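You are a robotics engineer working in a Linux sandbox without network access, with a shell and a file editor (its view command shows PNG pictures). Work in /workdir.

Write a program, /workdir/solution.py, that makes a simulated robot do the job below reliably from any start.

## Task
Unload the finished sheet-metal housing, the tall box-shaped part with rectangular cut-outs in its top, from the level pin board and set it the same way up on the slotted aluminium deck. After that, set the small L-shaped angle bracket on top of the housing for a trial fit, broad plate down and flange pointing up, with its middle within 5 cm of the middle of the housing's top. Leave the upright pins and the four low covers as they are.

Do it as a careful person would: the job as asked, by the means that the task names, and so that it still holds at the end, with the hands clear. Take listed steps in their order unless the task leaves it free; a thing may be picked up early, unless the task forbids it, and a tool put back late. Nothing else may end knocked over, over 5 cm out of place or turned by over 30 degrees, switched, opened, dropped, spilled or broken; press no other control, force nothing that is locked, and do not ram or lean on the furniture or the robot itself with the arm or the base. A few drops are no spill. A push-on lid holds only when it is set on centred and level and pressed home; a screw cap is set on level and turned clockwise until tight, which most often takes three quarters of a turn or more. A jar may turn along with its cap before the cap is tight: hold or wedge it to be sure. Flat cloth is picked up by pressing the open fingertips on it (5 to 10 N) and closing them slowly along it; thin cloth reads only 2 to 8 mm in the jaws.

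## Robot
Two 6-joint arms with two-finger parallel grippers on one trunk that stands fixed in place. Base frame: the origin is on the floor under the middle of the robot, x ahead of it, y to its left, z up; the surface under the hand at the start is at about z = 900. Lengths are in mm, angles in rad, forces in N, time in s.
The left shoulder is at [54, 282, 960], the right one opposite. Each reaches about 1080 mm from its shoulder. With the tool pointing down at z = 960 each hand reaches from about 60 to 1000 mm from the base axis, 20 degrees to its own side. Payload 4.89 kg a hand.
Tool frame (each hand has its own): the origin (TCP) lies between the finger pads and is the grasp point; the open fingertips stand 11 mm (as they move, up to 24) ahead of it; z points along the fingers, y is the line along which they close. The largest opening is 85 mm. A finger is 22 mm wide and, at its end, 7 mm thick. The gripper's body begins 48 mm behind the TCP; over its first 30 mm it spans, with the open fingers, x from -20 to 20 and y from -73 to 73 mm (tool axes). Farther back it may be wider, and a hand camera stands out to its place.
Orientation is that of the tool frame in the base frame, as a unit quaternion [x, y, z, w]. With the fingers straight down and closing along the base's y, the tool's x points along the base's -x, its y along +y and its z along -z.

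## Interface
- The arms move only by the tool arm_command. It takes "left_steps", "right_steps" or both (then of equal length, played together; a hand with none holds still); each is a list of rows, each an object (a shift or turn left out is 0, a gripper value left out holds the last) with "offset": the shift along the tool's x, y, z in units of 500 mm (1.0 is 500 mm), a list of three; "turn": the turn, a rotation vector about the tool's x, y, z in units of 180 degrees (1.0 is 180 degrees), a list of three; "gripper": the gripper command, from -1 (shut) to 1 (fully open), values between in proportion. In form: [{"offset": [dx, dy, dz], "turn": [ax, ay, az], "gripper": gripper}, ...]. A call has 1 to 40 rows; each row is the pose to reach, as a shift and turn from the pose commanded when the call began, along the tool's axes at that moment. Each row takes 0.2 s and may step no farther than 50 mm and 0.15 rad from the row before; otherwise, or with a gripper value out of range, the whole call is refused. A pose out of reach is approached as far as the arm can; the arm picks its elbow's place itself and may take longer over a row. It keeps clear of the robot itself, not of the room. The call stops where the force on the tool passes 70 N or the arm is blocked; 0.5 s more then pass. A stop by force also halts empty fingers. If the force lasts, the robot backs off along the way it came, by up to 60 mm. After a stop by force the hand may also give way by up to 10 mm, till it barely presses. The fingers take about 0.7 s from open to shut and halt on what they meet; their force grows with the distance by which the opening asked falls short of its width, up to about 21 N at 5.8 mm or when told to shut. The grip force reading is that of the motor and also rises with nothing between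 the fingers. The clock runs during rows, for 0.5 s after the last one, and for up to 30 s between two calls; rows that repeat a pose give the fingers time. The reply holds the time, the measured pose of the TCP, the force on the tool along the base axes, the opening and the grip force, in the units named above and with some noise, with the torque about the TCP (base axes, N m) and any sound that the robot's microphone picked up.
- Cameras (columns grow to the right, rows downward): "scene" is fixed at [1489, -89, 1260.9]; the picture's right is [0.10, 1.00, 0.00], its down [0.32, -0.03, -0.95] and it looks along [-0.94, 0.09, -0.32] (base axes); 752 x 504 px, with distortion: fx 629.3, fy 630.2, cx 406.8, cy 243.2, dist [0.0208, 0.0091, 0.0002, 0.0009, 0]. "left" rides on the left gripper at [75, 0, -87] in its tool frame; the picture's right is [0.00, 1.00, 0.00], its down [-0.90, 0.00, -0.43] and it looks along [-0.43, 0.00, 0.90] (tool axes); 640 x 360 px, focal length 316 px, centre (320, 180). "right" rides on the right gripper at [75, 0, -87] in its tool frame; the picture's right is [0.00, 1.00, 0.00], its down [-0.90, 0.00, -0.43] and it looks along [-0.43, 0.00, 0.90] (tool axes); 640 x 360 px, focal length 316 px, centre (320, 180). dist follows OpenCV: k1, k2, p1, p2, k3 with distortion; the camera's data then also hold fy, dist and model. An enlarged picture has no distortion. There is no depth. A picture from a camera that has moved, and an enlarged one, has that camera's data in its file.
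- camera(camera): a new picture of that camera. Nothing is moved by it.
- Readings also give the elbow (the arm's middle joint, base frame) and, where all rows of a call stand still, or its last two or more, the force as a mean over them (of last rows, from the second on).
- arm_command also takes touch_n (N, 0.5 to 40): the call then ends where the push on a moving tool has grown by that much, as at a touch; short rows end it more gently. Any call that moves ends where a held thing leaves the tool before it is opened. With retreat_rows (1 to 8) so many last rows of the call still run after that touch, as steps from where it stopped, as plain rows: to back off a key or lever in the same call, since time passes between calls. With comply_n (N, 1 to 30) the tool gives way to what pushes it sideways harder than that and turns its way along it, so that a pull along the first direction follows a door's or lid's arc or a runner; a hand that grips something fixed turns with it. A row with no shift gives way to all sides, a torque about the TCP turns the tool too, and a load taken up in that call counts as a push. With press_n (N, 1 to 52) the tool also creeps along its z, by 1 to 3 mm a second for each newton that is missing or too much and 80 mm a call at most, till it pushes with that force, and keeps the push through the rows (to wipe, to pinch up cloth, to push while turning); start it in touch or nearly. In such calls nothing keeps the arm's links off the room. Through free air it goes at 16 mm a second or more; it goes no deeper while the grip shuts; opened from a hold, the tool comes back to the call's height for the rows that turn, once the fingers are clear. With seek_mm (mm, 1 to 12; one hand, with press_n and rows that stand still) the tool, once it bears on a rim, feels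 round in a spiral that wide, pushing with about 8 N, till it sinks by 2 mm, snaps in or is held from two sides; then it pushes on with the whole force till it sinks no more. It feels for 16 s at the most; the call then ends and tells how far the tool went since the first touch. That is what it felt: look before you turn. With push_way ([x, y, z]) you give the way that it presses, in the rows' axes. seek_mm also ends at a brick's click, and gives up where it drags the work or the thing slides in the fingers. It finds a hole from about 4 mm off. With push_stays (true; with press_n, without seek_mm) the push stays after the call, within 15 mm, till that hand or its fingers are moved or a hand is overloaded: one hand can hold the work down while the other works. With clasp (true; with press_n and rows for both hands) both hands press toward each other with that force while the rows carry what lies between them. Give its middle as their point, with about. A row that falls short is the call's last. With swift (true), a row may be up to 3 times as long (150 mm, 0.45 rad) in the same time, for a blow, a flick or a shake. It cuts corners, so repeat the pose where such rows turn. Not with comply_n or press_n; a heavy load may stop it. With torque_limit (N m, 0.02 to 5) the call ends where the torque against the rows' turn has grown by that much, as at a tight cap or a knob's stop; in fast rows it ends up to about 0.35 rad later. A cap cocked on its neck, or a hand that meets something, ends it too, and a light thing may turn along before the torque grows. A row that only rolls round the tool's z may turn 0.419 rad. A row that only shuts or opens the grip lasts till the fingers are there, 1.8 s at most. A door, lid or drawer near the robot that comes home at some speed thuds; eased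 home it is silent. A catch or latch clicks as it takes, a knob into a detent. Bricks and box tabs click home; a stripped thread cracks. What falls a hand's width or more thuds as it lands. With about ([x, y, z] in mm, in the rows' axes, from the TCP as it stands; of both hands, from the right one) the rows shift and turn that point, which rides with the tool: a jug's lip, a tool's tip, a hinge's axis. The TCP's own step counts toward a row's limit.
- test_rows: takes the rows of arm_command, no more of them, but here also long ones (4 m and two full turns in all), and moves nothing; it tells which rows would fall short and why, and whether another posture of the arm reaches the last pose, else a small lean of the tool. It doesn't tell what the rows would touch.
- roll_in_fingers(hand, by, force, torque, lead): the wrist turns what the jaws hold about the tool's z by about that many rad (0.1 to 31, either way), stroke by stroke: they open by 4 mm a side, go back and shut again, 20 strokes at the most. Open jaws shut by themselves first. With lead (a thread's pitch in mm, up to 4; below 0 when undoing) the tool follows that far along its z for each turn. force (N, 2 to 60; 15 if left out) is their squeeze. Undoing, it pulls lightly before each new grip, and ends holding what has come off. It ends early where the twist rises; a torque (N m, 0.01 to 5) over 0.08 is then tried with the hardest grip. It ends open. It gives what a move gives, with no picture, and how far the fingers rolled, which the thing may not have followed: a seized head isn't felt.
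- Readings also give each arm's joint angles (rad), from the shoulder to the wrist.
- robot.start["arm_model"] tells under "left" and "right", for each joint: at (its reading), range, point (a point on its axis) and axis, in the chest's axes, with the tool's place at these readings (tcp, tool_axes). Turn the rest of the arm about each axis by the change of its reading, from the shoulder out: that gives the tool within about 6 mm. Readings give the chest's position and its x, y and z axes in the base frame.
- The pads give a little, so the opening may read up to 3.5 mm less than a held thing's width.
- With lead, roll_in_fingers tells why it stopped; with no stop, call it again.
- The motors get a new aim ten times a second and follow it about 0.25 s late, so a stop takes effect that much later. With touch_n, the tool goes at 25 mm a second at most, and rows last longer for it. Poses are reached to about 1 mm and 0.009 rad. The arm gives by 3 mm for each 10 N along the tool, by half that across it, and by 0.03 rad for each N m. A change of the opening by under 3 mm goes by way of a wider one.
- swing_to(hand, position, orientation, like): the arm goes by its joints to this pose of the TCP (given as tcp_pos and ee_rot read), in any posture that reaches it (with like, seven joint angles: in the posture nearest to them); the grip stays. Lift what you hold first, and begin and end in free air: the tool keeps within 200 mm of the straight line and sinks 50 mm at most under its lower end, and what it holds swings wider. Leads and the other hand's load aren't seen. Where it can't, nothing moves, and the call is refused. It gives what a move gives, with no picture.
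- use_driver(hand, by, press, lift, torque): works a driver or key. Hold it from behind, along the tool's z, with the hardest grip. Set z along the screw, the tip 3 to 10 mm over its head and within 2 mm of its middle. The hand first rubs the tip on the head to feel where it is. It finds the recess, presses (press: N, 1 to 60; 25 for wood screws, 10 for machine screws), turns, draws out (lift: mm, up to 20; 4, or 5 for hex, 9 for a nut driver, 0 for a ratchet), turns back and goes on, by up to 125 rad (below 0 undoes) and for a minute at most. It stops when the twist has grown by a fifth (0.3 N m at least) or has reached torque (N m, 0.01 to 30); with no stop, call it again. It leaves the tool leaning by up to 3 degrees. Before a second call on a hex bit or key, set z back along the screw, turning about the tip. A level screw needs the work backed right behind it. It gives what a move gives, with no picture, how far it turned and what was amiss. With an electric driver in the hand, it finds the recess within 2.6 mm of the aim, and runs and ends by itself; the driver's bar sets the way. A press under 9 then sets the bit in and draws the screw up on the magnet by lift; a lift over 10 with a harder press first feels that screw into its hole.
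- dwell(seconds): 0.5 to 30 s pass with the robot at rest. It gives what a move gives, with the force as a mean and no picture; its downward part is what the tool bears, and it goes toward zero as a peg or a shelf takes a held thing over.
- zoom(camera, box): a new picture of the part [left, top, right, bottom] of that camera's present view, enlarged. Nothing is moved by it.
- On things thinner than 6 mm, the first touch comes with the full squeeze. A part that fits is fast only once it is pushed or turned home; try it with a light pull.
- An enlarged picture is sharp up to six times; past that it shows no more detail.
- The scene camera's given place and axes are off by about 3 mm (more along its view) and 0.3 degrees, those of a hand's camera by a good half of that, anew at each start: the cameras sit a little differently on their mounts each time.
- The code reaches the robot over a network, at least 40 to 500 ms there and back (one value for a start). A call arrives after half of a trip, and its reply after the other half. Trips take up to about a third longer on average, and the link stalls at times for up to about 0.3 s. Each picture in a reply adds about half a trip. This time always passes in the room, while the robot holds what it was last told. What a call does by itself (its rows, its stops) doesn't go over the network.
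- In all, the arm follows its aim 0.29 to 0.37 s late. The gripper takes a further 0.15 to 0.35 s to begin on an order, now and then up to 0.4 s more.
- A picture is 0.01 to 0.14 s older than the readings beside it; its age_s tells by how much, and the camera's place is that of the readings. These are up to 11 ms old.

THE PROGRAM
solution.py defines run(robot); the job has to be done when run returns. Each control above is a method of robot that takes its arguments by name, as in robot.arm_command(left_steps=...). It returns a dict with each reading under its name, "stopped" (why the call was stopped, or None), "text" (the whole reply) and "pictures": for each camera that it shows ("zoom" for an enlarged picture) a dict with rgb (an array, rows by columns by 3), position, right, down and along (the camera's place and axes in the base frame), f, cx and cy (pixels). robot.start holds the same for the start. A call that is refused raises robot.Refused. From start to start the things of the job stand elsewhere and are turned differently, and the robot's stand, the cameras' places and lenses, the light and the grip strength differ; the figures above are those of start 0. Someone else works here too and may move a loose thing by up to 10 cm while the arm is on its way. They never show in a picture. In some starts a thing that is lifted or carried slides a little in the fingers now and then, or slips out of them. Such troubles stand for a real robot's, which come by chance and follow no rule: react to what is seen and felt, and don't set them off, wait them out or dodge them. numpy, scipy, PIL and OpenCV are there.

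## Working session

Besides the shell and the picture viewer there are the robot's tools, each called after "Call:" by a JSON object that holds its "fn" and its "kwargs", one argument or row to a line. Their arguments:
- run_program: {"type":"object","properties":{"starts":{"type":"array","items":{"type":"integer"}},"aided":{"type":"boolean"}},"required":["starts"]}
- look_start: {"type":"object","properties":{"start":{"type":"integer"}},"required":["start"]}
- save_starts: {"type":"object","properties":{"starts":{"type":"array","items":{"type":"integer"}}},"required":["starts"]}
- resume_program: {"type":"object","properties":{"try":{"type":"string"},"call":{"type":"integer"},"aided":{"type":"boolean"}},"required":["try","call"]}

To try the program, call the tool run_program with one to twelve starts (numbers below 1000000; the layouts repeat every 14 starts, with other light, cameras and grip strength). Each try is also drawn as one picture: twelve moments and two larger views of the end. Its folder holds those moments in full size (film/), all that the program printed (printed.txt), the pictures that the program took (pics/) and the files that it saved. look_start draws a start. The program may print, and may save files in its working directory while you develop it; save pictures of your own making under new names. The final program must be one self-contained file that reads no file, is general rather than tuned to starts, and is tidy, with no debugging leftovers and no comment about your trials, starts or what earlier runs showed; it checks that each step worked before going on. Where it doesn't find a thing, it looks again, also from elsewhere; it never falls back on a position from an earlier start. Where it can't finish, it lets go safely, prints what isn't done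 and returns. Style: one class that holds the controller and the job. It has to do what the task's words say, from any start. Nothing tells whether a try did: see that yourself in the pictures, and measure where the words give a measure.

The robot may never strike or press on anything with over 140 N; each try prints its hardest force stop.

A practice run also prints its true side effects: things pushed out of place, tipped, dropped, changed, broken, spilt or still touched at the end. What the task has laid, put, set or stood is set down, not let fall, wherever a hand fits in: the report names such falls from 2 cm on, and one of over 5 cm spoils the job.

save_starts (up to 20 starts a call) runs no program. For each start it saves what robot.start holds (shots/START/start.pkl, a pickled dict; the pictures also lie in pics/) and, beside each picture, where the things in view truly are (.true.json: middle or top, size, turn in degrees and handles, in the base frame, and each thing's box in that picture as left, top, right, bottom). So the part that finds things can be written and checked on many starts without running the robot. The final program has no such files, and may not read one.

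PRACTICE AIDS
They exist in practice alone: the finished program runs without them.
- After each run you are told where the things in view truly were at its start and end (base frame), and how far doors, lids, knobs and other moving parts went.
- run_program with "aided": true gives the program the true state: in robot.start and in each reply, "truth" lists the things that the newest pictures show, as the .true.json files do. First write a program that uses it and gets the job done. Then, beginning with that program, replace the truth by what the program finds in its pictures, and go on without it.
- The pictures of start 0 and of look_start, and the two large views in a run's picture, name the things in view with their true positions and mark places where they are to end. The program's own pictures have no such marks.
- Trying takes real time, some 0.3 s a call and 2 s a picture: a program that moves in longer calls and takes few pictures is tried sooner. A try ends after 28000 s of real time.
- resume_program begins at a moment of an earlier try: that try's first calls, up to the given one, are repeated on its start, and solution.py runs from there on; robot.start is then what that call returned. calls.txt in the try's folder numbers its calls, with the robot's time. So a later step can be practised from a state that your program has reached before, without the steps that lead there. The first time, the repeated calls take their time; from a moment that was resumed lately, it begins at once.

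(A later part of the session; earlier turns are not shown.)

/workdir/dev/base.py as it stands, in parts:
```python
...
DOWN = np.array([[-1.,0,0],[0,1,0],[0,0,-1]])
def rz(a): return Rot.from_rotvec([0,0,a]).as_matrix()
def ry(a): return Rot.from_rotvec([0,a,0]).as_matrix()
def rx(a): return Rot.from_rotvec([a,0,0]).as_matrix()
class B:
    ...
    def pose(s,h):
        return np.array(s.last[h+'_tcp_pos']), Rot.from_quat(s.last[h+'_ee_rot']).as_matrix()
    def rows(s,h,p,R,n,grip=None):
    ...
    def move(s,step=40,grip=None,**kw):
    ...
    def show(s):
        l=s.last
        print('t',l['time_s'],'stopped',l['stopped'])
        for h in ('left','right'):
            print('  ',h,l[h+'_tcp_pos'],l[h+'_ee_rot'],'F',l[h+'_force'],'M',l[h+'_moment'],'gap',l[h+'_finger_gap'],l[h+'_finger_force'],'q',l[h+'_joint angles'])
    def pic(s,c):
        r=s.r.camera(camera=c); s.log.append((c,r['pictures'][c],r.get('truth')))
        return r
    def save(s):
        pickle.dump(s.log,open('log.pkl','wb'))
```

View /workdir/dev/v.png

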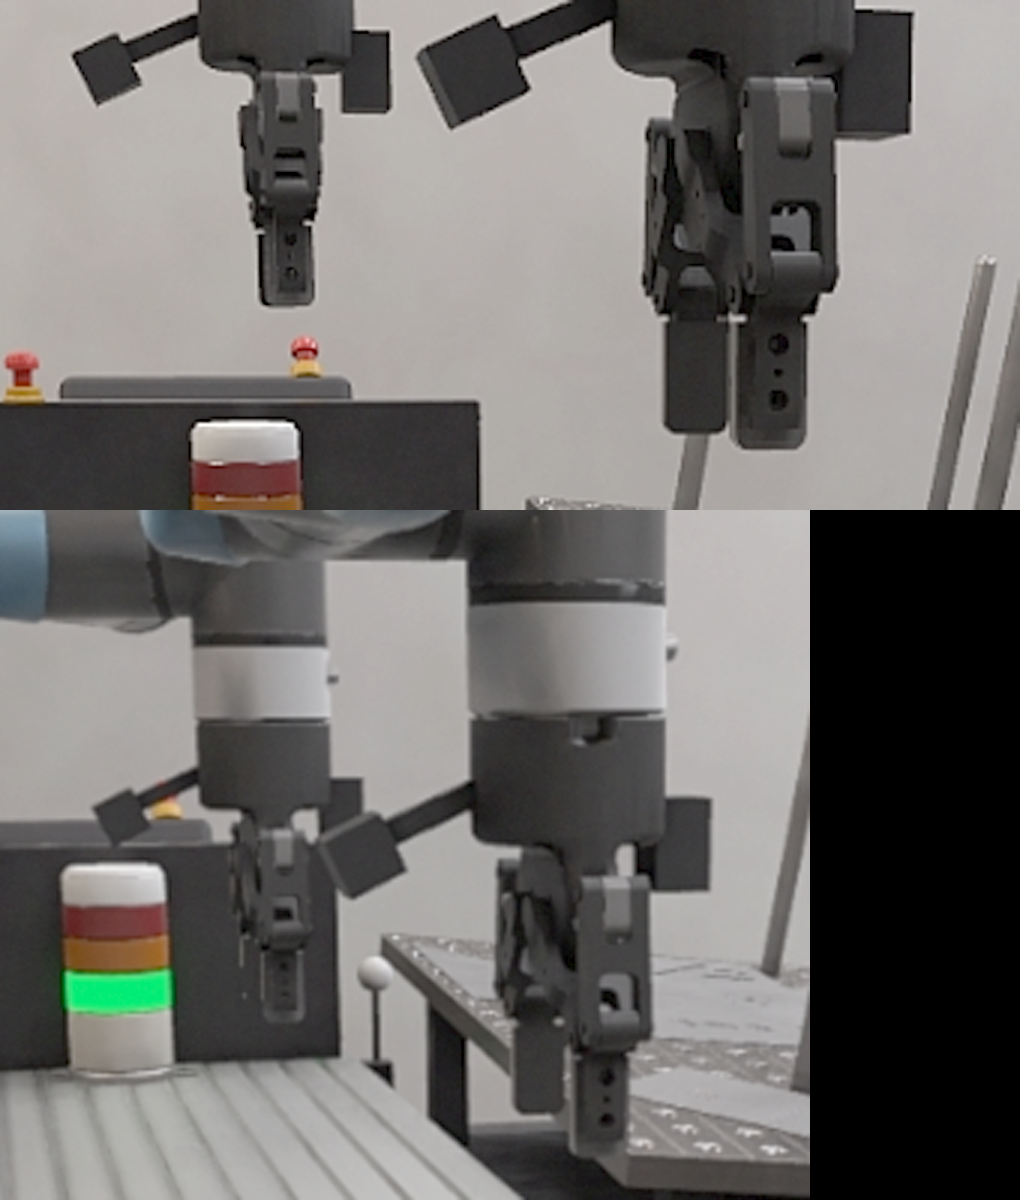

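```bash
cd /workdir; cat > dev/e2.py <<'EOF'
def cl(s,al,le): return ry(-le)@rx(-s*al)@rz(s*np.pi/2)@DOWN
def run(robot):
    b=B(robot)
    T={t['name']:t for t in robot.start['truth']}
    c=np.array(T['bent metal housing']['centre'])
    al,le=.5,.2
    RL,RR=cl(1,al,le),cl(-1,al,le)
    P=lambda x,dy,z:dict(left=([x,c[1]+dy,z],RL),right=([x,c[1]-dy,z],RR))
    b.move(**P(c[0]-200,185,1100))
    b.move(**P(c[0]-20,185,1020))
    b.pic('left'); b.pic('right')
    b.move(**P(c[0],180,930),step=20)
    b.move(**P(c[0],180,885),step=10,touch_n=8)
    b.pic('left'); b.pic('right'); b.pic('scene')
    r=b.move(**P(c[0],150,885),step=4,touch_n=5)
    print(r['text'])
    def clasp(d,n,**kw):
        pl,Rl=b.pose('left'); pr,Rr=b.pose('right')
        ab=Rr.T@((pl-pr)/2)
        b.last=robot.arm_command(left_steps=b.rows('left',pl+d,Rl,n),right_steps=b.rows('right',pr+d,Rr,n),clasp=True,press_n=30,about=list(ab),**kw)
        b.show(); print(b.last['text'].split('\n')[-8:]); print([t for t in b.last['truth'] if 'housing' in t['name']])
    clasp(np.zeros(3),6)
    b.last=robot.dwell(seconds=1); b.show()
    clasp(np.array([-10,0,15.]),5)
    b.last=robot.dwell(seconds=1); b.show()
    b.pic('left'); b.pic('right'); b.pic('scene')
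    clasp(np.array([-30,0,80.]),10)
    b.last=robot.dwell(seconds=1); b.show()
    b.pic('left'); b.pic('right'); b.pic('scene')
    clasp(np.array([460-c[0]+40,150,0.]),20)
    b.last=robot.dwell(seconds=1); b.show()
    b.pic('left'); b.pic('right'); b.pic('scene')
    clasp(np.array([0,0,-25.]),10,touch_n=8)
    b.last=robot.dwell(seconds=1); b.show()
    pl,Rl=b.pose('left'); pr,Rr=b.pose('right')
    b.move(left=(pl+[0,30,0],Rl),right=(pr-[0,30,0],Rr),step=5)
    b.move(left=(pl+[0,30,100],Rl),right=(pr-[0,30,-100],Rr),step=30)
    b.pic('scene')
    b.save()
EOF
cat dev/base.py dev/e2.py > solution.py
```

```text
(no output)
```

Call:
{"fn": "run_program", "kwargs": {
  "starts": [0],
  "aided": true
}}

```text
start 0: the program ran to its end; ended at 37 s after 32 calls; force stops 0; side effects: none; picture: runs/003_start0/film.png
truly, at the start (base frame, mm): bent metal housing middle [889.0, 13.0, 867.0], turned 90.0 degrees; slotted aluminium deck top [460.0, 130.0, 900.0], turned 90.0 degrees; bent angle bracket middle [351.0, -201.0, 930.0], turned -128.0 degrees
truly, at the end (base frame, mm): bent metal housing middle [460.0, 163.0, 942.0], turned 90.0 degrees; bent angle bracket middle [351.0, -201.0, 930.0], turned -128.0 degrees
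truly, parts that move: clipped blank flange turns from -100 (shut) to 100 (open) degrees: -0 at the start, -0 to -0 on the way, -0 at the end
] M [0.17, -0.06, -0.08] gap 85.7 0.3 q [-0.44, -0.274, 0.0, 2.32, 1.997, 1.047, 1.066]
   right [460.4, -1.7, 979.7] [0.667, 0.699, 0.238, -0.103] F [0.2, -19.4, -3.9] M [-0.13, 0.09, 0.01] gap 85.3 0.1 q [0.415, 0.098, 0.0, 2.103, 2.583, 1.203, 2.011]
t 31.9 stopped stopped in row 3 (left hand): the force on the tool changed by as much as was asked; the commanded pose now lies on the row's line, as far along as the tool got
   left [460.8, 327.9, 973.7] [-0.666, 0.7, -0.237, -0.1] F [-0.2, 2.9, -0.5] M [0.01, 0.04, 0.07] gap 85.3 0.1 q [-0.44, -0.272, 0.0, 2.325, 2.007, 1.052, 1.07]
   right [460.2, -1.4, 977.0] [0.667, 0.7, 0.234, -0.102] F [-0.8, -1.7, -0.1] M [-0.02, 0.03, 0.07] gap 85.3 0.3 q [0.419, 0.103, 0.0, 2.101, 2.581, 1.208, 2.011]
['right_finger_force: 0.3', 'right_joint angles: [0.419, 0.103, 0.0, 2.101, 2.581, 1.208, 2.011]', 'right_elbow: [95.3, -399.2, 1382.1]', "left joints allow a turn about the tool's z of: [4.014, -1.92]", "right joints allow a turn about the tool's z of: [1.047, -5.061]", 'chest position: [0.2, 0.0, 959.9]', 'chest axes: [[1.0, 0.0, -0.0001], [0.0, 1.0, 0.0], [0.0001, 0.0, 1.0]]', "stopped in row 3 (left hand): the force on the tool changed by as much as was asked; the commanded pose now lies on the row's line, as far along as the tool got"]
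[{'name': 'bent metal housing', 'centre': [460.0, 163.0, 942.0], 'size': [300.0, 248.0, 85.0], 'yaw': 90.0, 'tilt': 0, 'foot_top_z': [900.0, 985.0]}]
t 33.7 stopped None
   left [460.9, 327.8, 973.8] [-0.666, 0.7, -0.237, -0.1] F [-0.7, 1.8, -0.2] M [-0.01, -0.03, 0.02] gap 85.3 0.1 q [-0.44, -0.272, 0.0, 2.323, 2.005, 1.051, 1.07]
   right [460.4, -1.4, 977.3] [0.666, 0.7, 0.236, -0.102] F [0.4, -2.1, -0.2] M [-0.01, 0.01, 0.03] gap 85.3 0.3 q [0.417, 0.103, 0.0, 2.103, 2.587, 1.206, 2.009]
t 35.6 stopped None
   left [460.9, 358.3, 973.5] [-0.666, 0.7, -0.238, -0.101] F [0.3, -0.5, 0.1] M [-0.04, -0.02, -0.01] gap 85.3 0.0 q [-0.522, -0.269, 0.0, 2.309, 1.948, 1.056, 0.976]
   right [460.6, -31.0, 977.3] [0.666, 0.7, 0.237, -0.102] F [-0.4, 0.4, 0.0] M [0.0, -0.03, -0.02] gap 85.3 0.1 q [0.354, 0.054, 0.0, 2.152, 2.562, 1.183, 1.948]
t 37.1 stopped None
   left [461.1, 357.0, 1072.9] [-0.666, 0.7, -0.237, -0.101] F [0.0, -0.1, -0.3] M [0.03, -0.01, 0.02] gap 85.3 0.1 q [-0.517, -0.361, 0.0, 2.1, 1.651, 1.056, 0.981]
   right [460.5, -32.4, 1078.1] [0.666, 0.7, 0.237, -0.102] F [-0.4, 1.1, 0.3] M [0.01, 0.03, 0.0] gap 85.3 0.0 q [0.353, -0.075, 0.0, 1.984, 2.267, 1.183, 1.946]
```

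```bash
cd /workdir; grep -v "^\['right_f" runs/003_start0/printed.txt | cut -c1-230; grep "^\['" runs/003_start0/printed.txt | head -2
```

```text
t 3.3 stopped None
   left [688.1, 198.2, 1101.2] [-0.664, 0.699, -0.243, -0.106] F [0.4, 1.1, -0.4] M [0.03, -0.03, -0.01] gap 85.4 0.1 q [-0.049, 0.234, 0.0, 1.546, 1.953, 1.061, 1.517]
   right [690.0, -171.8, 1099.4] [0.664, 0.699, 0.242, -0.105] F [-1.4, -0.3, 0.0] M [-0.04, -0.02, 0.0] gap 85.3 0.1 q [-0.002, 0.253, 0.0, 1.532, 1.983, 1.072, 1.567]
t 5.0 stopped None
   left [869.6, 199.3, 1018.6] [-0.663, 0.7, -0.243, -0.107] F [0.1, -0.5, 1.0] M [0.04, 0.02, 0.02] gap 85.4 0.1 q [-0.038, 0.717, 0.0, 1.035, 1.93, 1.063, 1.524]
   right [868.9, -172.1, 1021.8] [0.664, 0.7, 0.242, -0.105] F [0.0, -0.4, 0.3] M [-0.02, 0.01, 0.02] gap 85.3 0.1 q [-0.002, 0.728, 0.0, 1.014, 1.939, 1.072, 1.566]
t 7.0 stopped None
   left [888.3, 192.1, 931.1] [-0.663, 0.7, -0.243, -0.106] F [-0.2, -0.5, -0.3] M [-0.02, 0.04, -0.03] gap 85.4 0.0 q [-0.028, 0.829, 0.0, 1.072, 2.086, 1.065, 1.538]
   right [887.1, -167.3, 929.3] [0.664, 0.7, 0.242, -0.104] F [0.3, -0.2, 0.4] M [-0.04, 0.0, 0.0] gap 85.3 0.0 q [0.003, 0.84, 0.0, 1.059, 2.103, 1.073, 1.574]
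t 9.6 stopped None
   left [890.0, 192.4, 885.1] [-0.666, 0.698, -0.241, -0.103] F [0.6, -1.0, 0.2] M [-0.01, -0.03, 0.02] gap 85.4 0.1 q [-0.026, 0.876, 0.0, 1.107, 2.171, 1.072, 1.546]
   right [889.0, -166.3, 884.3] [0.664, 0.698, 0.243, -0.11] F [0.2, -0.1, 0.4] M [-0.01, -0.03, 0.03] gap 85.3 0.1 q [0.003, 0.89, 0.0, 1.087, 2.175, 1.065, 1.574]
t 12.0 stopped stopped in row 7 (right hand): the force on the tool changed by as much as was asked; the commanded pose now lies on the row's line, as far along as the tool got
   left [889.8, 178.0, 884.2] [-0.666, 0.699, -0.24, -0.103] F [0.3, 0.7, -0.3] M [0.0, 0.02, 0.0] gap 85.4 0.1 q [-0.009, 0.883, 0.0, 1.1, 2.18, 1.077, 1.566]
   right [889.7, -151.5, 885.8] [0.664, 0.699, 0.244, -0.105] F [-0.4, 1.2, 0.8] M [0.01, 0.02, 0.01] gap 85.3 0.4 q [0.023, 0.895, 0.0, 1.077, 2.187, 1.075, 1.597]
time_s: 12.0
left_tcp_pos: [889.8, 178.0, 884.2]
left_ee_rot: [-0.666, 0.699, -0.24, -0.103]
left_force: [0.3, 0.7, -0.3]
left_moment: [0.0, 0.02, 0.0]
left_finger_gap: 85.4
left_finger_force: 0.1
left_joint angles: [-0.009, 0.883, 0.0, 1.1, 2.18, 1.077, 1.566]
left_elbow: [386.8, 417.6, 1230.7]
right_tcp_pos: [889.7, -151.5, 885.8]
right_ee_rot: [0.664, 0.699, 0.244, -0.105]
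right_force: [-0.4, 1.2, 0.8]
right_moment: [0.01, 0.02, 0.01]
right_finger_gap: 85.3
right_finger_force: 0.4
right_joint angles: [0.023, 0.895, 0.0, 1.077, 2.187, 1.075, 1.597]
right_elbow: [394.6, -401.2, 1225.4]
left joints allow a turn about the tool's z of: [4.538, -1.396]
right joints allow a turn about the tool's z of: [1.396, -4.538]
chest position: [0.1, 0.0, 959.9]
chest axes: [[1.0, 0.0, 0.0], [0.0, 1.0, 0.0], [0.0, 0.0, 1.0]]
stopped in row 7 (right hand): the force on the tool changed by as much as was asked; the commanded pose now lies on the row's line, as far along as the tool got
t 13.9 stopped None
   left [890.7, 177.8, 884.2] [-0.667, 0.698, -0.239, -0.101] F [-0.8, 28.6, -0.3] M [0.16, -0.18, -0.2] gap 85.7 0.4 q [-0.007, 0.885, 0.0, 1.093, 2.176, 1.082, 1.567]
   right [891.3, -151.2, 885.8] [0.665, 0.701, 0.239, -0.101] F [-1.5, -31.3, 1.8] M [-0.16, 0.18, 0.31] gap 85.7 0.8 q [0.028, 0.899, 0.0, 1.065, 2.18, 1.089, 1.599]
[{'name': 'bent metal housing', 'centre': [890.0, 13.0, 867.0], 'size': [300.0, 248.0, 85.0], 'yaw': 90.0, 'tilt': 0, 'foot_top_z': [825.0, 910.0]}]
t 15.5 stopped None
   left [890.6, 177.8, 884.2] [-0.667, 0.699, -0.239, -0.1] F [-0.2, 30.8, -1.3] M [0.23, -0.04, -0.26] gap 85.7 0.0 q [-0.007, 0.885, 0.0, 1.094, 2.178, 1.084, 1.569]
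   right [891.4, -151.2, 885.8] [0.665, 0.701, 0.239, -0.101] F [-2.2, -30.2, 0.8] M [-0.15, -0.02, 0.22] gap 85.7 0.2 q [0.028, 0.899, 0.0, 1.065, 2.18, 1.089, 1.599]
t 17.2 stopped None
   left [880.4, 177.9, 896.9] [-0.668, 0.698, -0.237, -0.1] F [-0.1, 29.3, -4.3] M [0.21, 0.0, -0.16] gap 85.7 0.2 q [-0.005, 0.846, 0.0, 1.129, 2.173, 1.086, 1.569]
   right [881.7, -150.9, 897.9] [0.665, 0.701, 0.237, -0.101] F [-0.3, -29.1, -4.0] M [-0.25, 0.01, 0.25] gap 85.7 0.1 q [0.028, 0.864, 0.0, 1.098, 2.175, 1.091, 1.599]
[{'name': 'bent metal housing', 'centre': [880.0, 14.0, 880.0], 'size': [300.0, 248.0, 85.0], 'yaw': 90.0, 'tilt': 0, 'foot_top_z': [836.0, 923.0]}]
t 18.8 stopped None
   left [880.3, 177.7, 896.6] [-0.668, 0.698, -0.237, -0.1] F [-1.5, 30.1, -5.0] M [0.23, -0.05, -0.29] gap 85.7 0.1 q [-0.005, 0.846, 0.0, 1.127, 2.173, 1.086, 1.569]
   right [881.2, -151.1, 898.0] [0.666, 0.7, 0.237, -0.101] F [0.4, -29.7, -4.0] M [-0.19, 0.02, 0.25] gap 85.7 0.2 q [0.028, 0.862, 0.0, 1.1, 2.175, 1.091, 1.6]
t 22.0 stopped None
   left [851.2, 177.9, 976.9] [-0.667, 0.699, -0.237, -0.101] F [-0.1, 29.2, -4.9] M [0.24, 0.01, -0.28] gap 85.7 0.4 q [-0.005, 0.703, 0.0, 1.168, 2.068, 1.086, 1.566]
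   right [851.4, -151.1, 977.5] [0.667, 0.699, 0.238, -0.1] F [0.7, -29.9, -5.1] M [-0.24, -0.06, 0.18] gap 85.7 0.2 q [0.03, 0.719, 0.0, 1.145, 2.079, 1.093, 1.604]
[{'name': 'bent metal housing', 'centre': [851.0, 14.0, 960.0], 'size': [300.0, 248.0, 85.0], 'yaw': 90.0, 'tilt': 0, 'foot_top_z': [916.0, 1003.0]}]
t 23.6 stopped None
   left [851.1, 177.8, 976.9] [-0.667, 0.699, -0.237, -0.101] F [0.8, 31.1, -4.9] M [0.24, 0.02, -0.31] gap 85.7 0.5 q [-0.005, 0.703, 0.0, 1.168, 2.066, 1.086, 1.566]
   right [851.0, -151.0, 978.1] [0.667, 0.699, 0.238, -0.1] F [0.2, -29.8, -3.8] M [-0.27, -0.03, 0.15] gap 85.7 0.3 q [0.03, 0.717, 0.0, 1.147, 2.079, 1.093, 1.604]
t 28.8 stopped None
   left [461.0, 327.3, 975.5] [-0.665, 0.699, -0.241, -0.101] F [-1.2, 19.4, -4.1] M [0.22, -0.14, -0.21] gap 85.7 0.4 q [-0.443, -0.276, 0.0, 2.323, 2.0, 1.044, 1.065]
   right [460.5, -1.7, 979.7] [0.666, 0.7, 0.239, -0.102] F [0.7, -19.0, -4.0] M [-0.15, 0.14, -0.03] gap 85.3 0.5 q [0.415, 0.098, 0.0, 2.105, 2.585, 1.204, 2.009]
[{'name': 'bent metal housing', 'centre': [460.0, 163.0, 960.0], 'size': [300.0, 248.0, 85.0], 'yaw': 90.0, 'tilt': 1, 'foot_top_z': [916.0, 1004.0]}]
t 30.4 stopped None
   left [461.4, 327.4, 975.8] [-0.665, 0.7, -0.238, -0.102] F [0.1, 18.7, -4.5] M [0.17, -0.06, -0.08] gap 85.7 0.3 q [-0.44, -0.274, 0.0, 2.32, 1.997, 1.047, 1.066]
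   right [460.4, -1.7, 979.7] [0.667, 0.699, 0.238, -0.103] F [0.2, -19.4, -3.9] M [-0.13, 0.09, 0.01] gap 85.3 0.1 q [0.415, 0.098, 0.0, 2.103, 2.583, 1.203, 2.011]
t 31.9 stopped stopped in row 3 (left hand): the force on the tool changed by as much as was asked; the commanded pose now lies on the row's line, as far along as the tool got
   left [460.8, 327.9, 973.7] [-0.666, 0.7, -0.237, -0.1] F [-0.2, 2.9, -0.5] M [0.01, 0.04, 0.07] gap 85.3 0.1 q [-0.44, -0.272, 0.0, 2.325, 2.007, 1.052, 1.07]
   right [460.2, -1.4, 977.0] [0.667, 0.7, 0.234, -0.102] F [-0.8, -1.7, -0.1] M [-0.02, 0.03, 0.07] gap 85.3 0.3 q [0.419, 0.103, 0.0, 2.101, 2.581, 1.208, 2.011]
[{'name': 'bent metal housing', 'centre': [460.0, 163.0, 942.0], 'size': [300.0, 248.0, 85.0], 'yaw': 90.0, 'tilt': 0, 'foot_top_z': [900.0, 985.0]}]
t 33.7 stopped None
   left [460.9, 327.8, 973.8] [-0.666, 0.7, -0.237, -0.1] F [-0.7, 1.8, -0.2] M [-0.01, -0.03, 0.02] gap 85.3 0.1 q [-0.44, -0.272, 0.0, 2.323, 2.005, 1.051, 1.07]
   right [460.4, -1.4, 977.3] [0.666, 0.7, 0.236, -0.102] F [0.4, -2.1, -0.2] M [-0.01, 0.01, 0.03] gap 85.3 0.3 q [0.417, 0.103, 0.0, 2.103, 2.587, 1.206, 2.009]
t 35.6 stopped None
   left [460.9, 358.3, 973.5] [-0.666, 0.7, -0.238, -0.101] F [0.3, -0.5, 0.1] M [-0.04, -0.02, -0.01] gap 85.3 0.0 q [-0.522, -0.269, 0.0, 2.309, 1.948, 1.056, 0.976]
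   right [460.6, -31.0, 977.3] [0.666, 0.7, 0.237, -0.102] F [-0.4, 0.4, 0.0] M [0.0, -0.03, -0.02] gap 85.3 0.1 q [0.354, 0.054, 0.0, 2.152, 2.562, 1.183, 1.948]
t 37.1 stopped None
   left [461.1, 357.0, 1072.9] [-0.666, 0.7, -0.237, -0.101] F [0.0, -0.1, -0.3] M [0.03, -0.01, 0.02] gap 85.3 0.1 q [-0.517, -0.361, 0.0, 2.1, 1.651, 1.056, 0.981]
   right [460.5, -32.4, 1078.1] [0.666, 0.7, 0.237, -0.102] F [-0.4, 1.1, 0.3] M [0.01, 0.03, 0.0] gap 85.3 0.0 q [0.353, -0.075, 0.0, 1.984, 2.267, 1.183, 1.946]
['right_finger_gap: 85.7', 'right_finger_force: 0.8', 'right_joint angles: [0.028, 0.899, 0.0, 1.065, 2.18, 1.089, 1.599]', 'right_elbow: [392.9, -403.7, 1224.6]', "left joints allow a turn about the tool's z of: [4.538, -1.396]", "right joints allow a turn about the tool's z of: [1.396, -4.538]", 'chest position: [-0.0, 0.0, 959.9]', 'chest axes: [[1.0, 0.0, 0.0001], [0.0, 1.0, 0.0], [-0.0001, 0.0, 1.0]]']
['right_finger_gap: 85.7', 'right_finger_force: 0.1', 'right_joint angles: [0.028, 0.864, 0.0, 1.098, 2.175, 1.091, 1.599]', 'right_elbow: [382.1, -404.2, 1236.2]', "left joints allow a turn about the tool's z of: [4.538, -1.396]", "right joints allow a turn about the tool's z of: [1.396, -4.538]", 'chest position: [0.3, 0.0, 959.9]', 'chest axes: [[1.0, 0.0, -0.0003], [0.0, 1.0, 0.0], [0.0003, 0.0, 1.0]]']
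```

View /workdir/runs/003_start0/film.png

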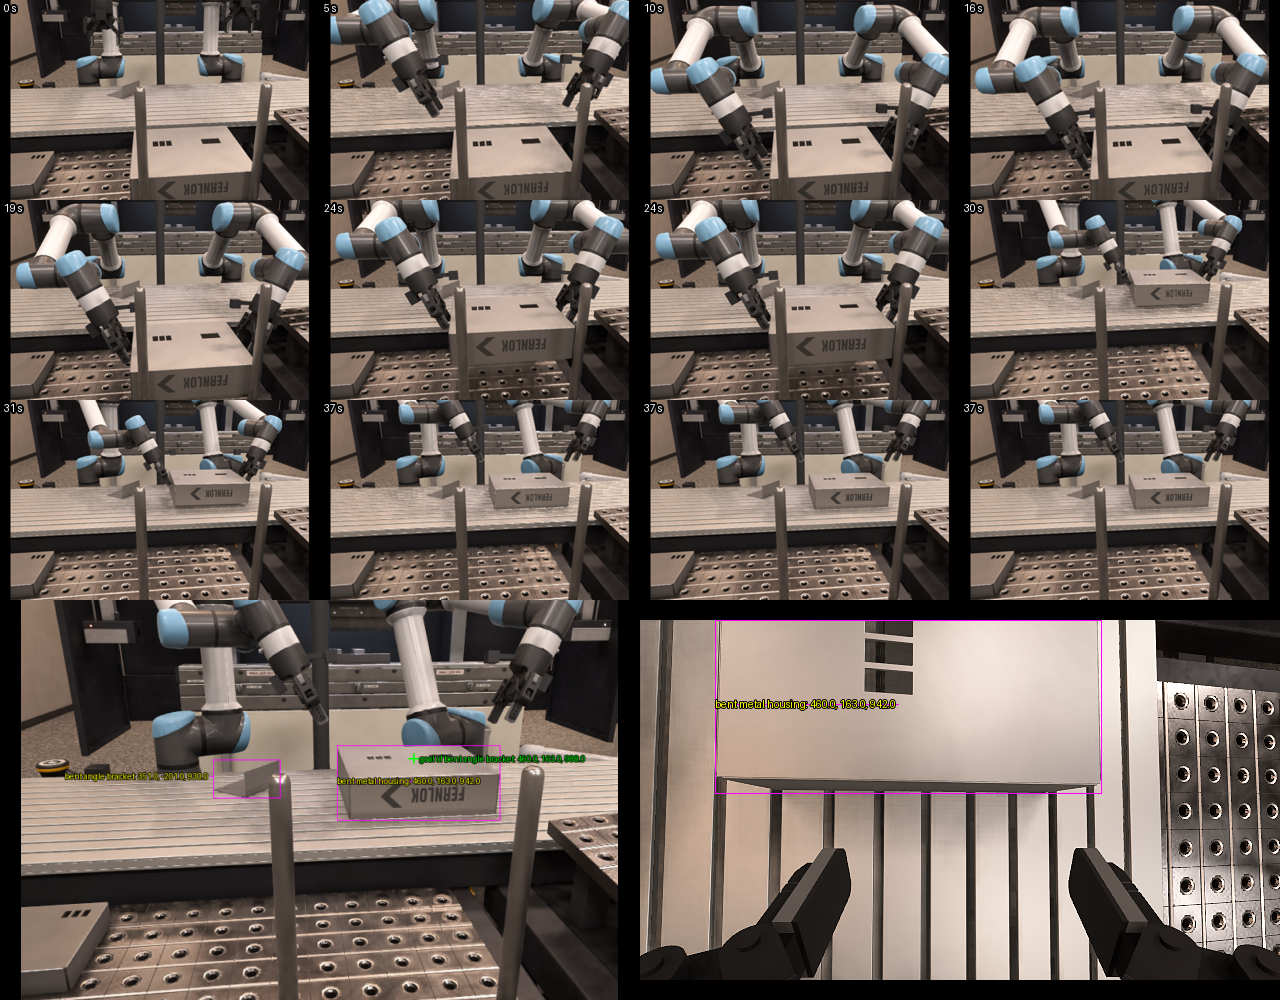

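```bash
cd /workdir; cat > dev/mont.py <<'EOF'
import sys,cv2,numpy as np
def mont(ims,cols=2,out='/workdir/dev/v.png',size=(640,360)):
    ims=[cv2.resize(i,size,interpolation=cv2.INTER_AREA) if i.shape[1::-1]!=size else i for i in ims]
    while len(ims)%cols: ims.append(ims[0]*0)
    cv2.imwrite(out,np.vstack([np.hstack(ims[k:k+cols]) for k in range(0,len(ims),cols)]))
if __name__=='__main__':
    mont([cv2.imread(f) for f in sys.argv[1:]])
EOF
python3 dev/mont.py $(ls runs/003_start0/pics/*.png | grep -v scene | grep -v 000_ | head -4) $(ls runs/003_start0/pics/*.png | grep -v scene | grep -v 000_ | tail -2)
```

```text
(no output)
```

View /workdir/dev/v.png

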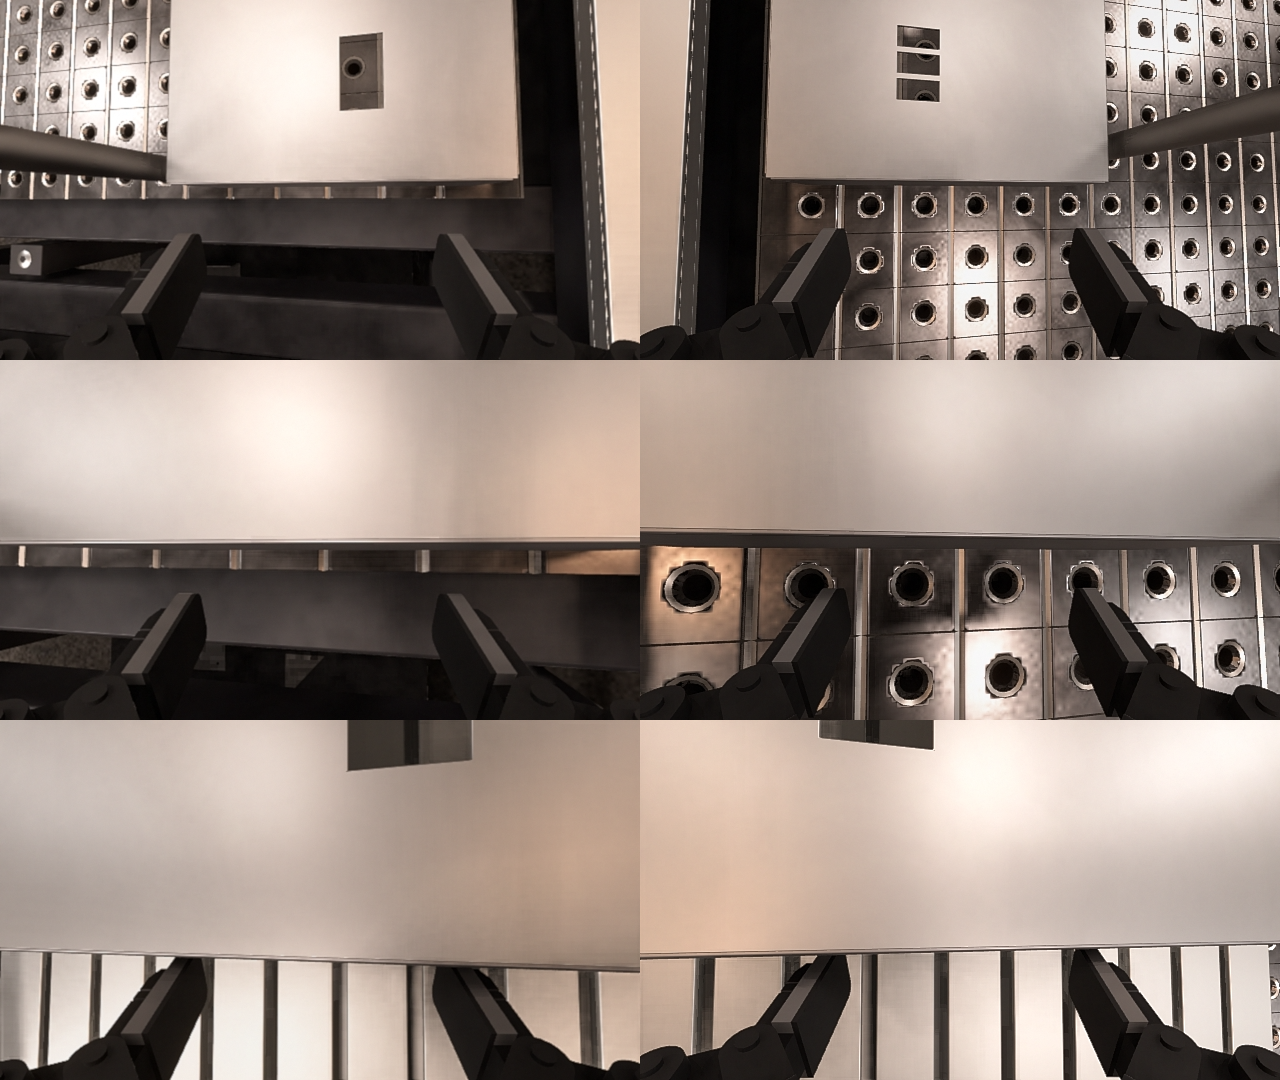

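```bash
cd /workdir; df -h . | tail -1; cat > dev/a1.py <<'EOF'
import numpy as np, pickle
from scipy.spatial.transform import Rotation
SIDE={'left':1,'right':-1}
DOWN=np.diag([-1.,1,-1])
def turn(x=0,y=0,z=0): return Rotation.from_rotvec([x,y,z]).as_matrix()
def wrap(a,period=2*np.pi): return (a+period/2)%period-period/2
class Job:
    def __init__(s,robot):
        s.robot=robot; s.now=robot.start; s.log=[]; s.T={}
        s.aim={h:s.pose(h) for h in SIDE}; s.note()
    def note(s):
        for t in s.now.get('truth',[]): s.T[t['name']]=t
    def pose(s,h): return np.array(s.now[h+'_tcp_pos']),Rotation.from_quat(s.now[h+'_ee_rot']).as_matrix()
    def show(s,tag):
        l=s.now
        print(tag,'t',l['time_s'],'STOP '+l['stopped'] if l['stopped'] else '',[ (k,v) for k,v in l.items() if not k.startswith(('left_','right_','chest','left joints','right joints')) and k not in('stopped','text','time_s','truth','pictures')])
        for h in SIDE: print('     ',h,l[h+'_tcp_pos'],'F',l[h+'_force'],'M',l[h+'_moment'],'gap',l[h+'_finger_gap'],l[h+'_finger_force'])
        print('      truth',[(t['name'][-7:],t['centre'],t['yaw'],t['tilt']) for t in l.get('truth',[]) if t['name'].startswith('bent')])
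    def move(s,tag,goals,step=45,gap=None,hold=0,**opt):
        n=1; d={}
        for h,(p,R) in goals.items():
            p0,R0=s.aim[h]
            d[h]=(R0.T@(np.array(p,float)-p0),Rotation.from_matrix(R0.T@R).as_rotvec())
            n=max(n,int(np.ceil(np.linalg.norm(d[h][0])/step)),int(np.ceil(np.linalg.norm(d[h][1])/0.13)))
        n=min(n,40-hold)
        rows={}
        for h,(a,b) in d.items():
            rows[h+'_steps']=[dict(offset=list(a*min(i/n,1)/500),turn=list(b*min(i/n,1)/np.pi),**({} if gap is None else {'gripper':gap/42.5-1})) for i in range(1,n+hold+1)]
        s.now=s.robot.arm_command(**rows,**opt); s.note(); s.show(tag)
        for h,(p,R) in goals.items():
            pm,Rm=s.pose(h)
            ok=not s.now['stopped'] and (opt.get('clasp') or np.linalg.norm(pm-p)<4)
            s.aim[h]=(np.array(p,float) if ok else pm, R if Rotation.from_matrix(Rm.T@R).magnitude()<.03 else Rm)
        return not s.now['stopped']
    def look(s,tag,*hands):
        for h in hands:
            r=s.robot.camera(camera=h)
            for t in r['truth']: s.T[t['name']]=t
            s.log.append(dict(tag=tag,hand=h,pic=r['pictures'][h],truth=dict(s.T),seen=[t['name'] for t in r['truth']],gap=s.now[h+'_finger_gap'],tool=s.pose(h)))
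    def dwell(s,tag,t=1):
        s.now=s.robot.dwell(seconds=t); s.note(); s.show(tag)
    def thing(s,n):
        t=s.T[n]; return np.array(t['centre']),np.radians(t['yaw'])
    def cl(s,c,yaw,off,z):
        out={}
        for h,k in SIDE.items():
            Z=turn(z=yaw)
            out[h]=(np.r_[c[:2],z]+Z@[0,k*(165+off),0],Z@turn(y=-.2)@turn(x=-k*.5)@turn(z=k*np.pi/2)@DOWN)
        return out
    def carry(s,tag,d,step=20,hold=0):
        pl,pr=s.pose('left')[0],s.pose('right')[0]
        return s.move(tag,{h:(s.aim[h][0]+d,s.aim[h][1]) for h in SIDE},step=step,hold=hold,clasp=True,press_n=35,about=list(s.aim['right'][1].T@(pl-pr)/2))
    def run(s):
        H,Bk='bent metal housing','bent angle bracket'
        s.move('survey',{'left':([680,230,1270],turn(y=-.15)@DOWN),'right':([680,-150,1270],turn(y=-.15)@DOWN)})
        s.look('survey','left','right')
        deck=np.array(s.T['slotted aluminium deck']['top'])
        s.move('deck',{'left':([deck[0]+130,200,1320],turn(y=.25)@DOWN),'right':([deck[0]+20,-300,1320],turn(y=.25)@DOWN)})
        s.look('deck','left','right')
        c,yaw=s.thing(H); yaw=wrap(yaw-np.pi/2,np.pi)
        s.move('turn',s.cl(c-[200,0,0],yaw,20,1100))
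        s.move('hover',s.cl(c-[20,0,0],yaw,20,1020))
        s.look('hover','left','right')
        c,yaw=s.thing(H); yaw=wrap(yaw-np.pi/2,np.pi)
        s.move('above',s.cl(c,yaw,14,960),step=25)
        s.look('above','left','right')
        c,yaw=s.thing(H); yaw=wrap(yaw-np.pi/2,np.pi)
        s.move('above',s.cl(c,yaw,14,950),step=25)
        s.move('down',s.cl(c,yaw,14,870),step=10,touch_n=8)
        s.look('down','left','right')
        s.move('in',s.cl(c,yaw,2,870),step=4)
        s.carry('press',np.zeros(3),hold=7)
        s.look('pressed','left','right')
        s.carry('lift',np.array([-10,0,15.]),step=5,hold=3)
        s.carry('rise',np.array([-25,0,80.]),step=10,hold=3)
        s.look('lifted','left','right')
        b,_=s.thing(Bk)
        gy=max(c[1]+50,b[1]+400)
        s.carry('shift',np.array([-35,45,0.]),step=10,hold=3)
        s.carry('over',np.array([-100,0,0.]),step=15,hold=3)
        s.carry('across',np.array([0,gy-c[1]-45,0.]),step=15,hold=3)
        s.carry('carry',np.array([deck[0]-c[0]+170,0,0.]),step=15,hold=3)
        s.look('carried','left','right')
        s.carry('lower',np.array([0,0,-12.]),step=4,hold=3)
        for i in range(12):
            s.carry('lower',np.array([0,0,-2.]),step=2,hold=3)
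            if s.now['left_force'][2]+s.now['right_force'][2]>-2: break
        s.aim={h:(s.pose(h)[0],s.aim[h][1]) for h in SIDE}
        c=np.array([deck[0],gy,0])
        s.move('open',{h:(s.aim[h][0]+[0,SIDE[h]*25,0],s.aim[h][1]) for h in SIDE},step=5)
        s.move('up',s.cl(c,yaw,30,1110),step=30)
        s.look('placed','left','right')
        b,by=s.thing(Bk)
        s.move('away',{'left':([400,560,1250],DOWN),'right':([b[0]+30,b[1],1200],turn(y=.25)@DOWN)})
        s.look('bracket','right')
        def grasp(z):
            b,by=s.thing(Bk)
            th=wrap(by-np.pi/2,np.pi)
            return {'right':(np.r_[b[:2]-49*np.array([np.cos(by),np.sin(by)]),z],turn(z=th)@DOWN)}
        s.move('bhover',grasp(1060))
        s.look('bhover','right')
        s.move('babove',grasp(990),gap=50,step=25)
        s.look('babove','right')
        s.move('babove',grasp(988),gap=50,step=25)
        s.move('bdown',grasp(935),step=10,touch_n=6)
        s.look('bdown','right')
        s.dwell('tare')
        b,by=s.thing(Bk)
        s.move('close',{'right':s.aim['right']},gap=0,hold=2)
        p,R=s.aim['right']
        s.move('blift',{'right':(p+[0,0,15],R)},step=5,hold=5)
        s.look('held','right')
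        c,yaw=s.thing(H)
        rel=R.T@(np.r_[b[:2],935]-p)
        R2=turn(z=wrap(np.pi/2-by) if abs(wrap(np.pi/2-by))<np.pi/2 else wrap(-by) if abs(wrap(-by))<np.pi/2 else wrap(np.pi-by))@R
        at=lambda x,y,z:{'right':(np.array([x,y,z])-R2@rel,R2)}
        print(robot_test(s,at(c[0],c[1],1035)))
        print(robot_test(s,at(c[0]+300,c[1]+200,1035)))
        s.move('bnear',at(c[0],c[1]-150-105,950),step=25,hold=5)
        s.look('held','right')
        s.move('brise',at(c[0],c[1]-150-105,1035),step=25,hold=5)
        s.move('bover',at(c[0],c[1],1035),step=25,hold=5)
        s.look('held_over','right')
        s.move('bset',at(c[0],c[1],1010),step=3,touch_n=8)
        s.aim['right']=(s.pose('right')[0],s.aim['right'][1])
        s.move('bopen',{'right':s.aim['right']},gap=50,hold=2)
        p,R=s.aim['right']
        s.move('bup',{'right':(p+[0,0,70],R)},step=20)
        s.look('set','right')
        s.move('check',{'right':([c[0]-30,c[1]-130,1230],turn(x=.3)@DOWN),'left':([c[0],c[1]+220,1250],turn(x=-.3)@DOWN)},gap=85)
        s.look('final','left','right')
def robot_test(s,g):
    p,R=g['right']; p0,R0=s.aim['right']
    r=s.robot.test_rows(right_steps=[dict(offset=list(R0.T@(p-p0)/500),turn=list(Rotation.from_matrix(R0.T@R).as_rotvec()/np.pi))])
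    return {k:v for k,v in r.items() if k not in('truth','pictures')}
def run(robot):
    j=Job(robot)
    try: j.run()
    finally: pickle.dump(j.log,open('log.pkl','wb'))
EOF
cp dev/a1.py solution.py
```

```text
/dev/vda        252G  1.4G   80G   2% /
```

Call:
{"fn": "run_program", "kwargs": {
  "starts": [11,3],
  "aided": true
}}

```text
start 11: the program ran to its end; ended at 86 s after 64 calls; force stops 0; side effects: none; picture: runs/004_start11/film.png
truly, at the start (base frame, mm): bent metal housing middle [939.0, 113.0, 867.0], turned 90.0 degrees; slotted aluminium deck top [510.0, 230.0, 900.0], turned 90.0 degrees; bent angle bracket middle [660.0, -124.0, 930.0], turned -30.0 degrees
truly, at the end (base frame, mm): bent metal housing middle [512.0, 277.0, 942.0], turned 90.0 degrees; slotted aluminium deck top [510.0, 230.0, 900.0], turned 90.0 degrees; bent angle bracket middle [513.0, 276.0, 1015.0], turned 0.0 degrees
truly, parts that move: clipped blank flange turns from -100 (shut) to 100 (open) degrees: -0 at the start, -0 to -0 on the way, -0 at the end
shoulder); short by 310.0 mm and 0.227 rad; no clear posture reaches the last pose from here)'}
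bnear t 69.7  []
      left [402.7, 560.3, 1250.5] F [-0.7, -0.1, -0.7] M [0.01, -0.01, 0.0] gap 85.1 0.1
      right [461.5, 21.9, 948.9] F [-0.4, 0.6, -1.5] M [0.01, 0.06, -0.02] gap 2.1 28.7
      truth [('housing', [512.0, 277.0, 942.0], 90.0, 0), ('bracket', [510.0, 22.0, 945.0], 0.0, 0)]
brise t 72.3  []
      left [402.7, 560.4, 1250.5] F [0.0, -0.6, 0.4] M [0.0, 0.02, 0.03] gap 85.1 0.1
      right [465.2, 22.9, 1035.6] F [0.2, -0.8, -1.3] M [0.03, 0.05, 0.0] gap 2.1 28.4
      truth [('housing', [512.0, 277.0, 942.0], 90.0, 0), ('bracket', [514.0, 23.0, 1032.0], 0.0, 0)]
bover t 76.2  []
      left [402.6, 560.4, 1250.5] F [-0.3, 0.0, 0.2] M [-0.02, 0.01, 0.02] gap 85.1 0.0
      right [463.9, 276.2, 1035.0] F [-1.0, -0.4, -0.5] M [-0.03, 0.05, 0.0] gap 2.1 28.6
      truth [('housing', [512.0, 277.0, 942.0], 90.0, 0), ('bracket', [513.0, 276.0, 1031.0], 0.0, 0)]
bset t 78.7 STOP stopped in row 9 (right hand): the force on the tool changed by as much as was asked; the commanded pose now lies on the row's line, as far along as the tool got [('stopped in row 9 (right hand)', "the force on the tool changed by as much as was asked; the commanded pose now lies on the row's line, as far along as the tool got")]
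      left [402.6, 560.3, 1250.6] F [-0.8, 0.3, -0.5] M [0.02, 0.01, 0.01] gap 85.1 0.1
      right [463.7, 276.1, 1018.5] F [0.5, 0.4, 0.4] M [-0.08, 0.01, 0.01] gap 2.1 28.6
      truth [('housing', [512.0, 277.0, 942.0], 90.0, 0), ('bracket', [513.0, 276.0, 1015.0], 0.0, 0)]
bopen t 80.6  []
      left [402.7, 560.4, 1250.5] F [0.9, -0.3, 0.5] M [-0.01, -0.01, 0.0] gap 85.1 0.0
      right [463.7, 276.1, 1018.4] F [-0.2, -0.8, 0.2] M [-0.01, 0.03, 0.01] gap 49.8 0.1
      truth [('housing', [512.0, 277.0, 942.0], 90.0, 0), ('bracket', [513.0, 276.0, 1015.0], 0.0, 0)]
bup t 82.1  []
      left [402.7, 560.4, 1250.5] F [0.3, 0.7, -0.4] M [0.01, -0.02, 0.02] gap 85.1 0.1
      right [460.2, 277.6, 1087.7] F [-0.4, -0.8, -0.4] M [-0.02, -0.01, -0.02] gap 49.8 0.1
      truth [('housing', [512.0, 277.0, 942.0], 90.0, 0), ('bracket', [513.0, 276.0, 1015.0], 0.0, 0)]
check t 85.8  []
      left [514.8, 496.7, 1250.4] F [-0.4, 0.2, 0.8] M [0.0, 0.0, -0.01] gap 85.1 0.0
      right [482.8, 146.7, 1230.2] F [0.5, 1.2, 0.6] M [0.01, 0.01, -0.02] gap 84.4 0.0
      truth [('housing', [512.0, 277.0, 942.0], 90.0, 0), ('bracket', [513.0, 276.0, 1015.0], 0.0, 0)]

start 3: the program ran to its end; ended at 100 s after 68 calls; force stops 0; side effects: none; picture: runs/004_start3/film.png
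truly, at the start (base frame, mm): bent metal housing middle [939.0, 13.0, 867.0], turned 90.0 degrees; slotted aluminium deck top [510.0, 130.0, 900.0], turned 90.0 degrees; bent angle bracket middle [537.0, -439.0, 930.0], turned 159.0 degrees
truly, at the end (base frame, mm): bent metal housing middle [510.0, 63.0, 942.0], turned 90.0 degrees; bent angle bracket middle [506.0, -194.0, 930.0], turned 90.0 degrees
truly, parts that move: clipped blank flange turns from -100 (shut) to 100 (open) degrees: -0 at the start, -0 to -0 on the way, -0 at the end
 reaches the last pose from here)', 'right hand would fall short': 'row 1 (row 1: joint 3 at its end (1 is at the shoulder); short by 132.0 mm and 0.209 rad; no clear posture reaches the last pose from here)'}
bnear t 84.4  []
      left [400.6, 560.9, 1249.5] F [0.4, 0.4, -0.4] M [-0.02, 0.0, 0.02] gap 85.2 0.1
      right [510.1, -242.4, 950.8] F [-1.0, 1.0, -0.7] M [-0.02, 0.01, 0.01] gap 2.0 33.9
      truth [('housing', [510.0, 63.0, 942.0], 90.0, 0), ('bracket', [506.0, -194.0, 930.0], 90.0, 0)]
brise t 86.6 STOP stopped in row 7 (right hand): the held thing left the tool; the commanded pose is now the measured one [('stopped in row 7 (right hand)', 'the held thing left the tool; the commanded pose is now the measured one')]
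      left [400.5, 560.9, 1249.5] F [-0.8, 0.6, -0.3] M [-0.02, 0.0, -0.04] gap 85.2 0.1
      right [511.1, -242.2, 1035.5] F [-0.1, -0.4, -0.4] M [0.02, 0.0, 0.0] gap 0.0 32.0
      truth [('housing', [510.0, 63.0, 942.0], 90.0, 0), ('bracket', [506.0, -194.0, 930.0], 90.0, 0)]
bover t 90.6  []
      left [400.6, 560.8, 1249.5] F [-0.6, -0.5, -0.7] M [0.01, -0.05, 0.02] gap 85.2 0.0
      right [509.3, 13.7, 1034.6] F [-0.5, 0.7, 0.1] M [0.01, 0.0, 0.01] gap 0.0 31.8
      truth [('housing', [510.0, 63.0, 942.0], 90.0, 0), ('bracket', [506.0, -194.0, 930.0], 90.0, 0)]
bset t 93.5  []
      left [400.6, 560.9, 1249.5] F [-0.2, 1.0, -0.6] M [0.0, 0.04, -0.02] gap 85.2 0.0
      right [510.0, 13.9, 1010.0] F [0.8, -0.1, -0.1] M [0.0, 0.04, 0.01] gap 0.0 31.7
      truth [('housing', [510.0, 63.0, 942.0], 90.0, 0), ('bracket', [506.0, -194.0, 930.0], 90.0, 0)]
bopen t 95.6  []
      left [400.5, 560.9, 1249.5] F [0.4, -0.8, -0.2] M [-0.02, -0.01, 0.0] gap 85.2 0.2
      right [510.0, 13.8, 1009.9] F [0.3, 0.7, 0.8] M [0.01, -0.02, 0.0] gap 50.1 0.0
      truth [('housing', [510.0, 63.0, 942.0], 90.0, 0), ('bracket', [506.0, -194.0, 930.0], 90.0, 0)]
bup t 97.2  []
      left [400.5, 560.9, 1249.5] F [-0.2, 0.6, -0.1] M [-0.02, 0.0, -0.01] gap 85.2 0.0
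      right [510.8, 15.5, 1081.3] F [0.0, 0.0, 0.9] M [0.01, -0.01, 0.0] gap 50.1 0.1
      truth [('housing', [510.0, 63.0, 942.0], 90.0, 0), ('bracket', [506.0, -194.0, 930.0], 90.0, 0)]
check t 99.7  []
      left [512.1, 283.5, 1247.8] F [0.0, 0.5, -0.4] M [0.04, -0.03, 0.05] gap 85.2 0.1
      right [479.2, -67.1, 1230.3] F [-0.4, 1.0, -0.3] M [-0.03, -0.02, -0.02] gap 84.7 0.0
      truth [('housing', [510.0, 63.0, 942.0], 90.0, 0), ('bracket', [506.0, -194.0, 930.0], 90.0, 0)]
```

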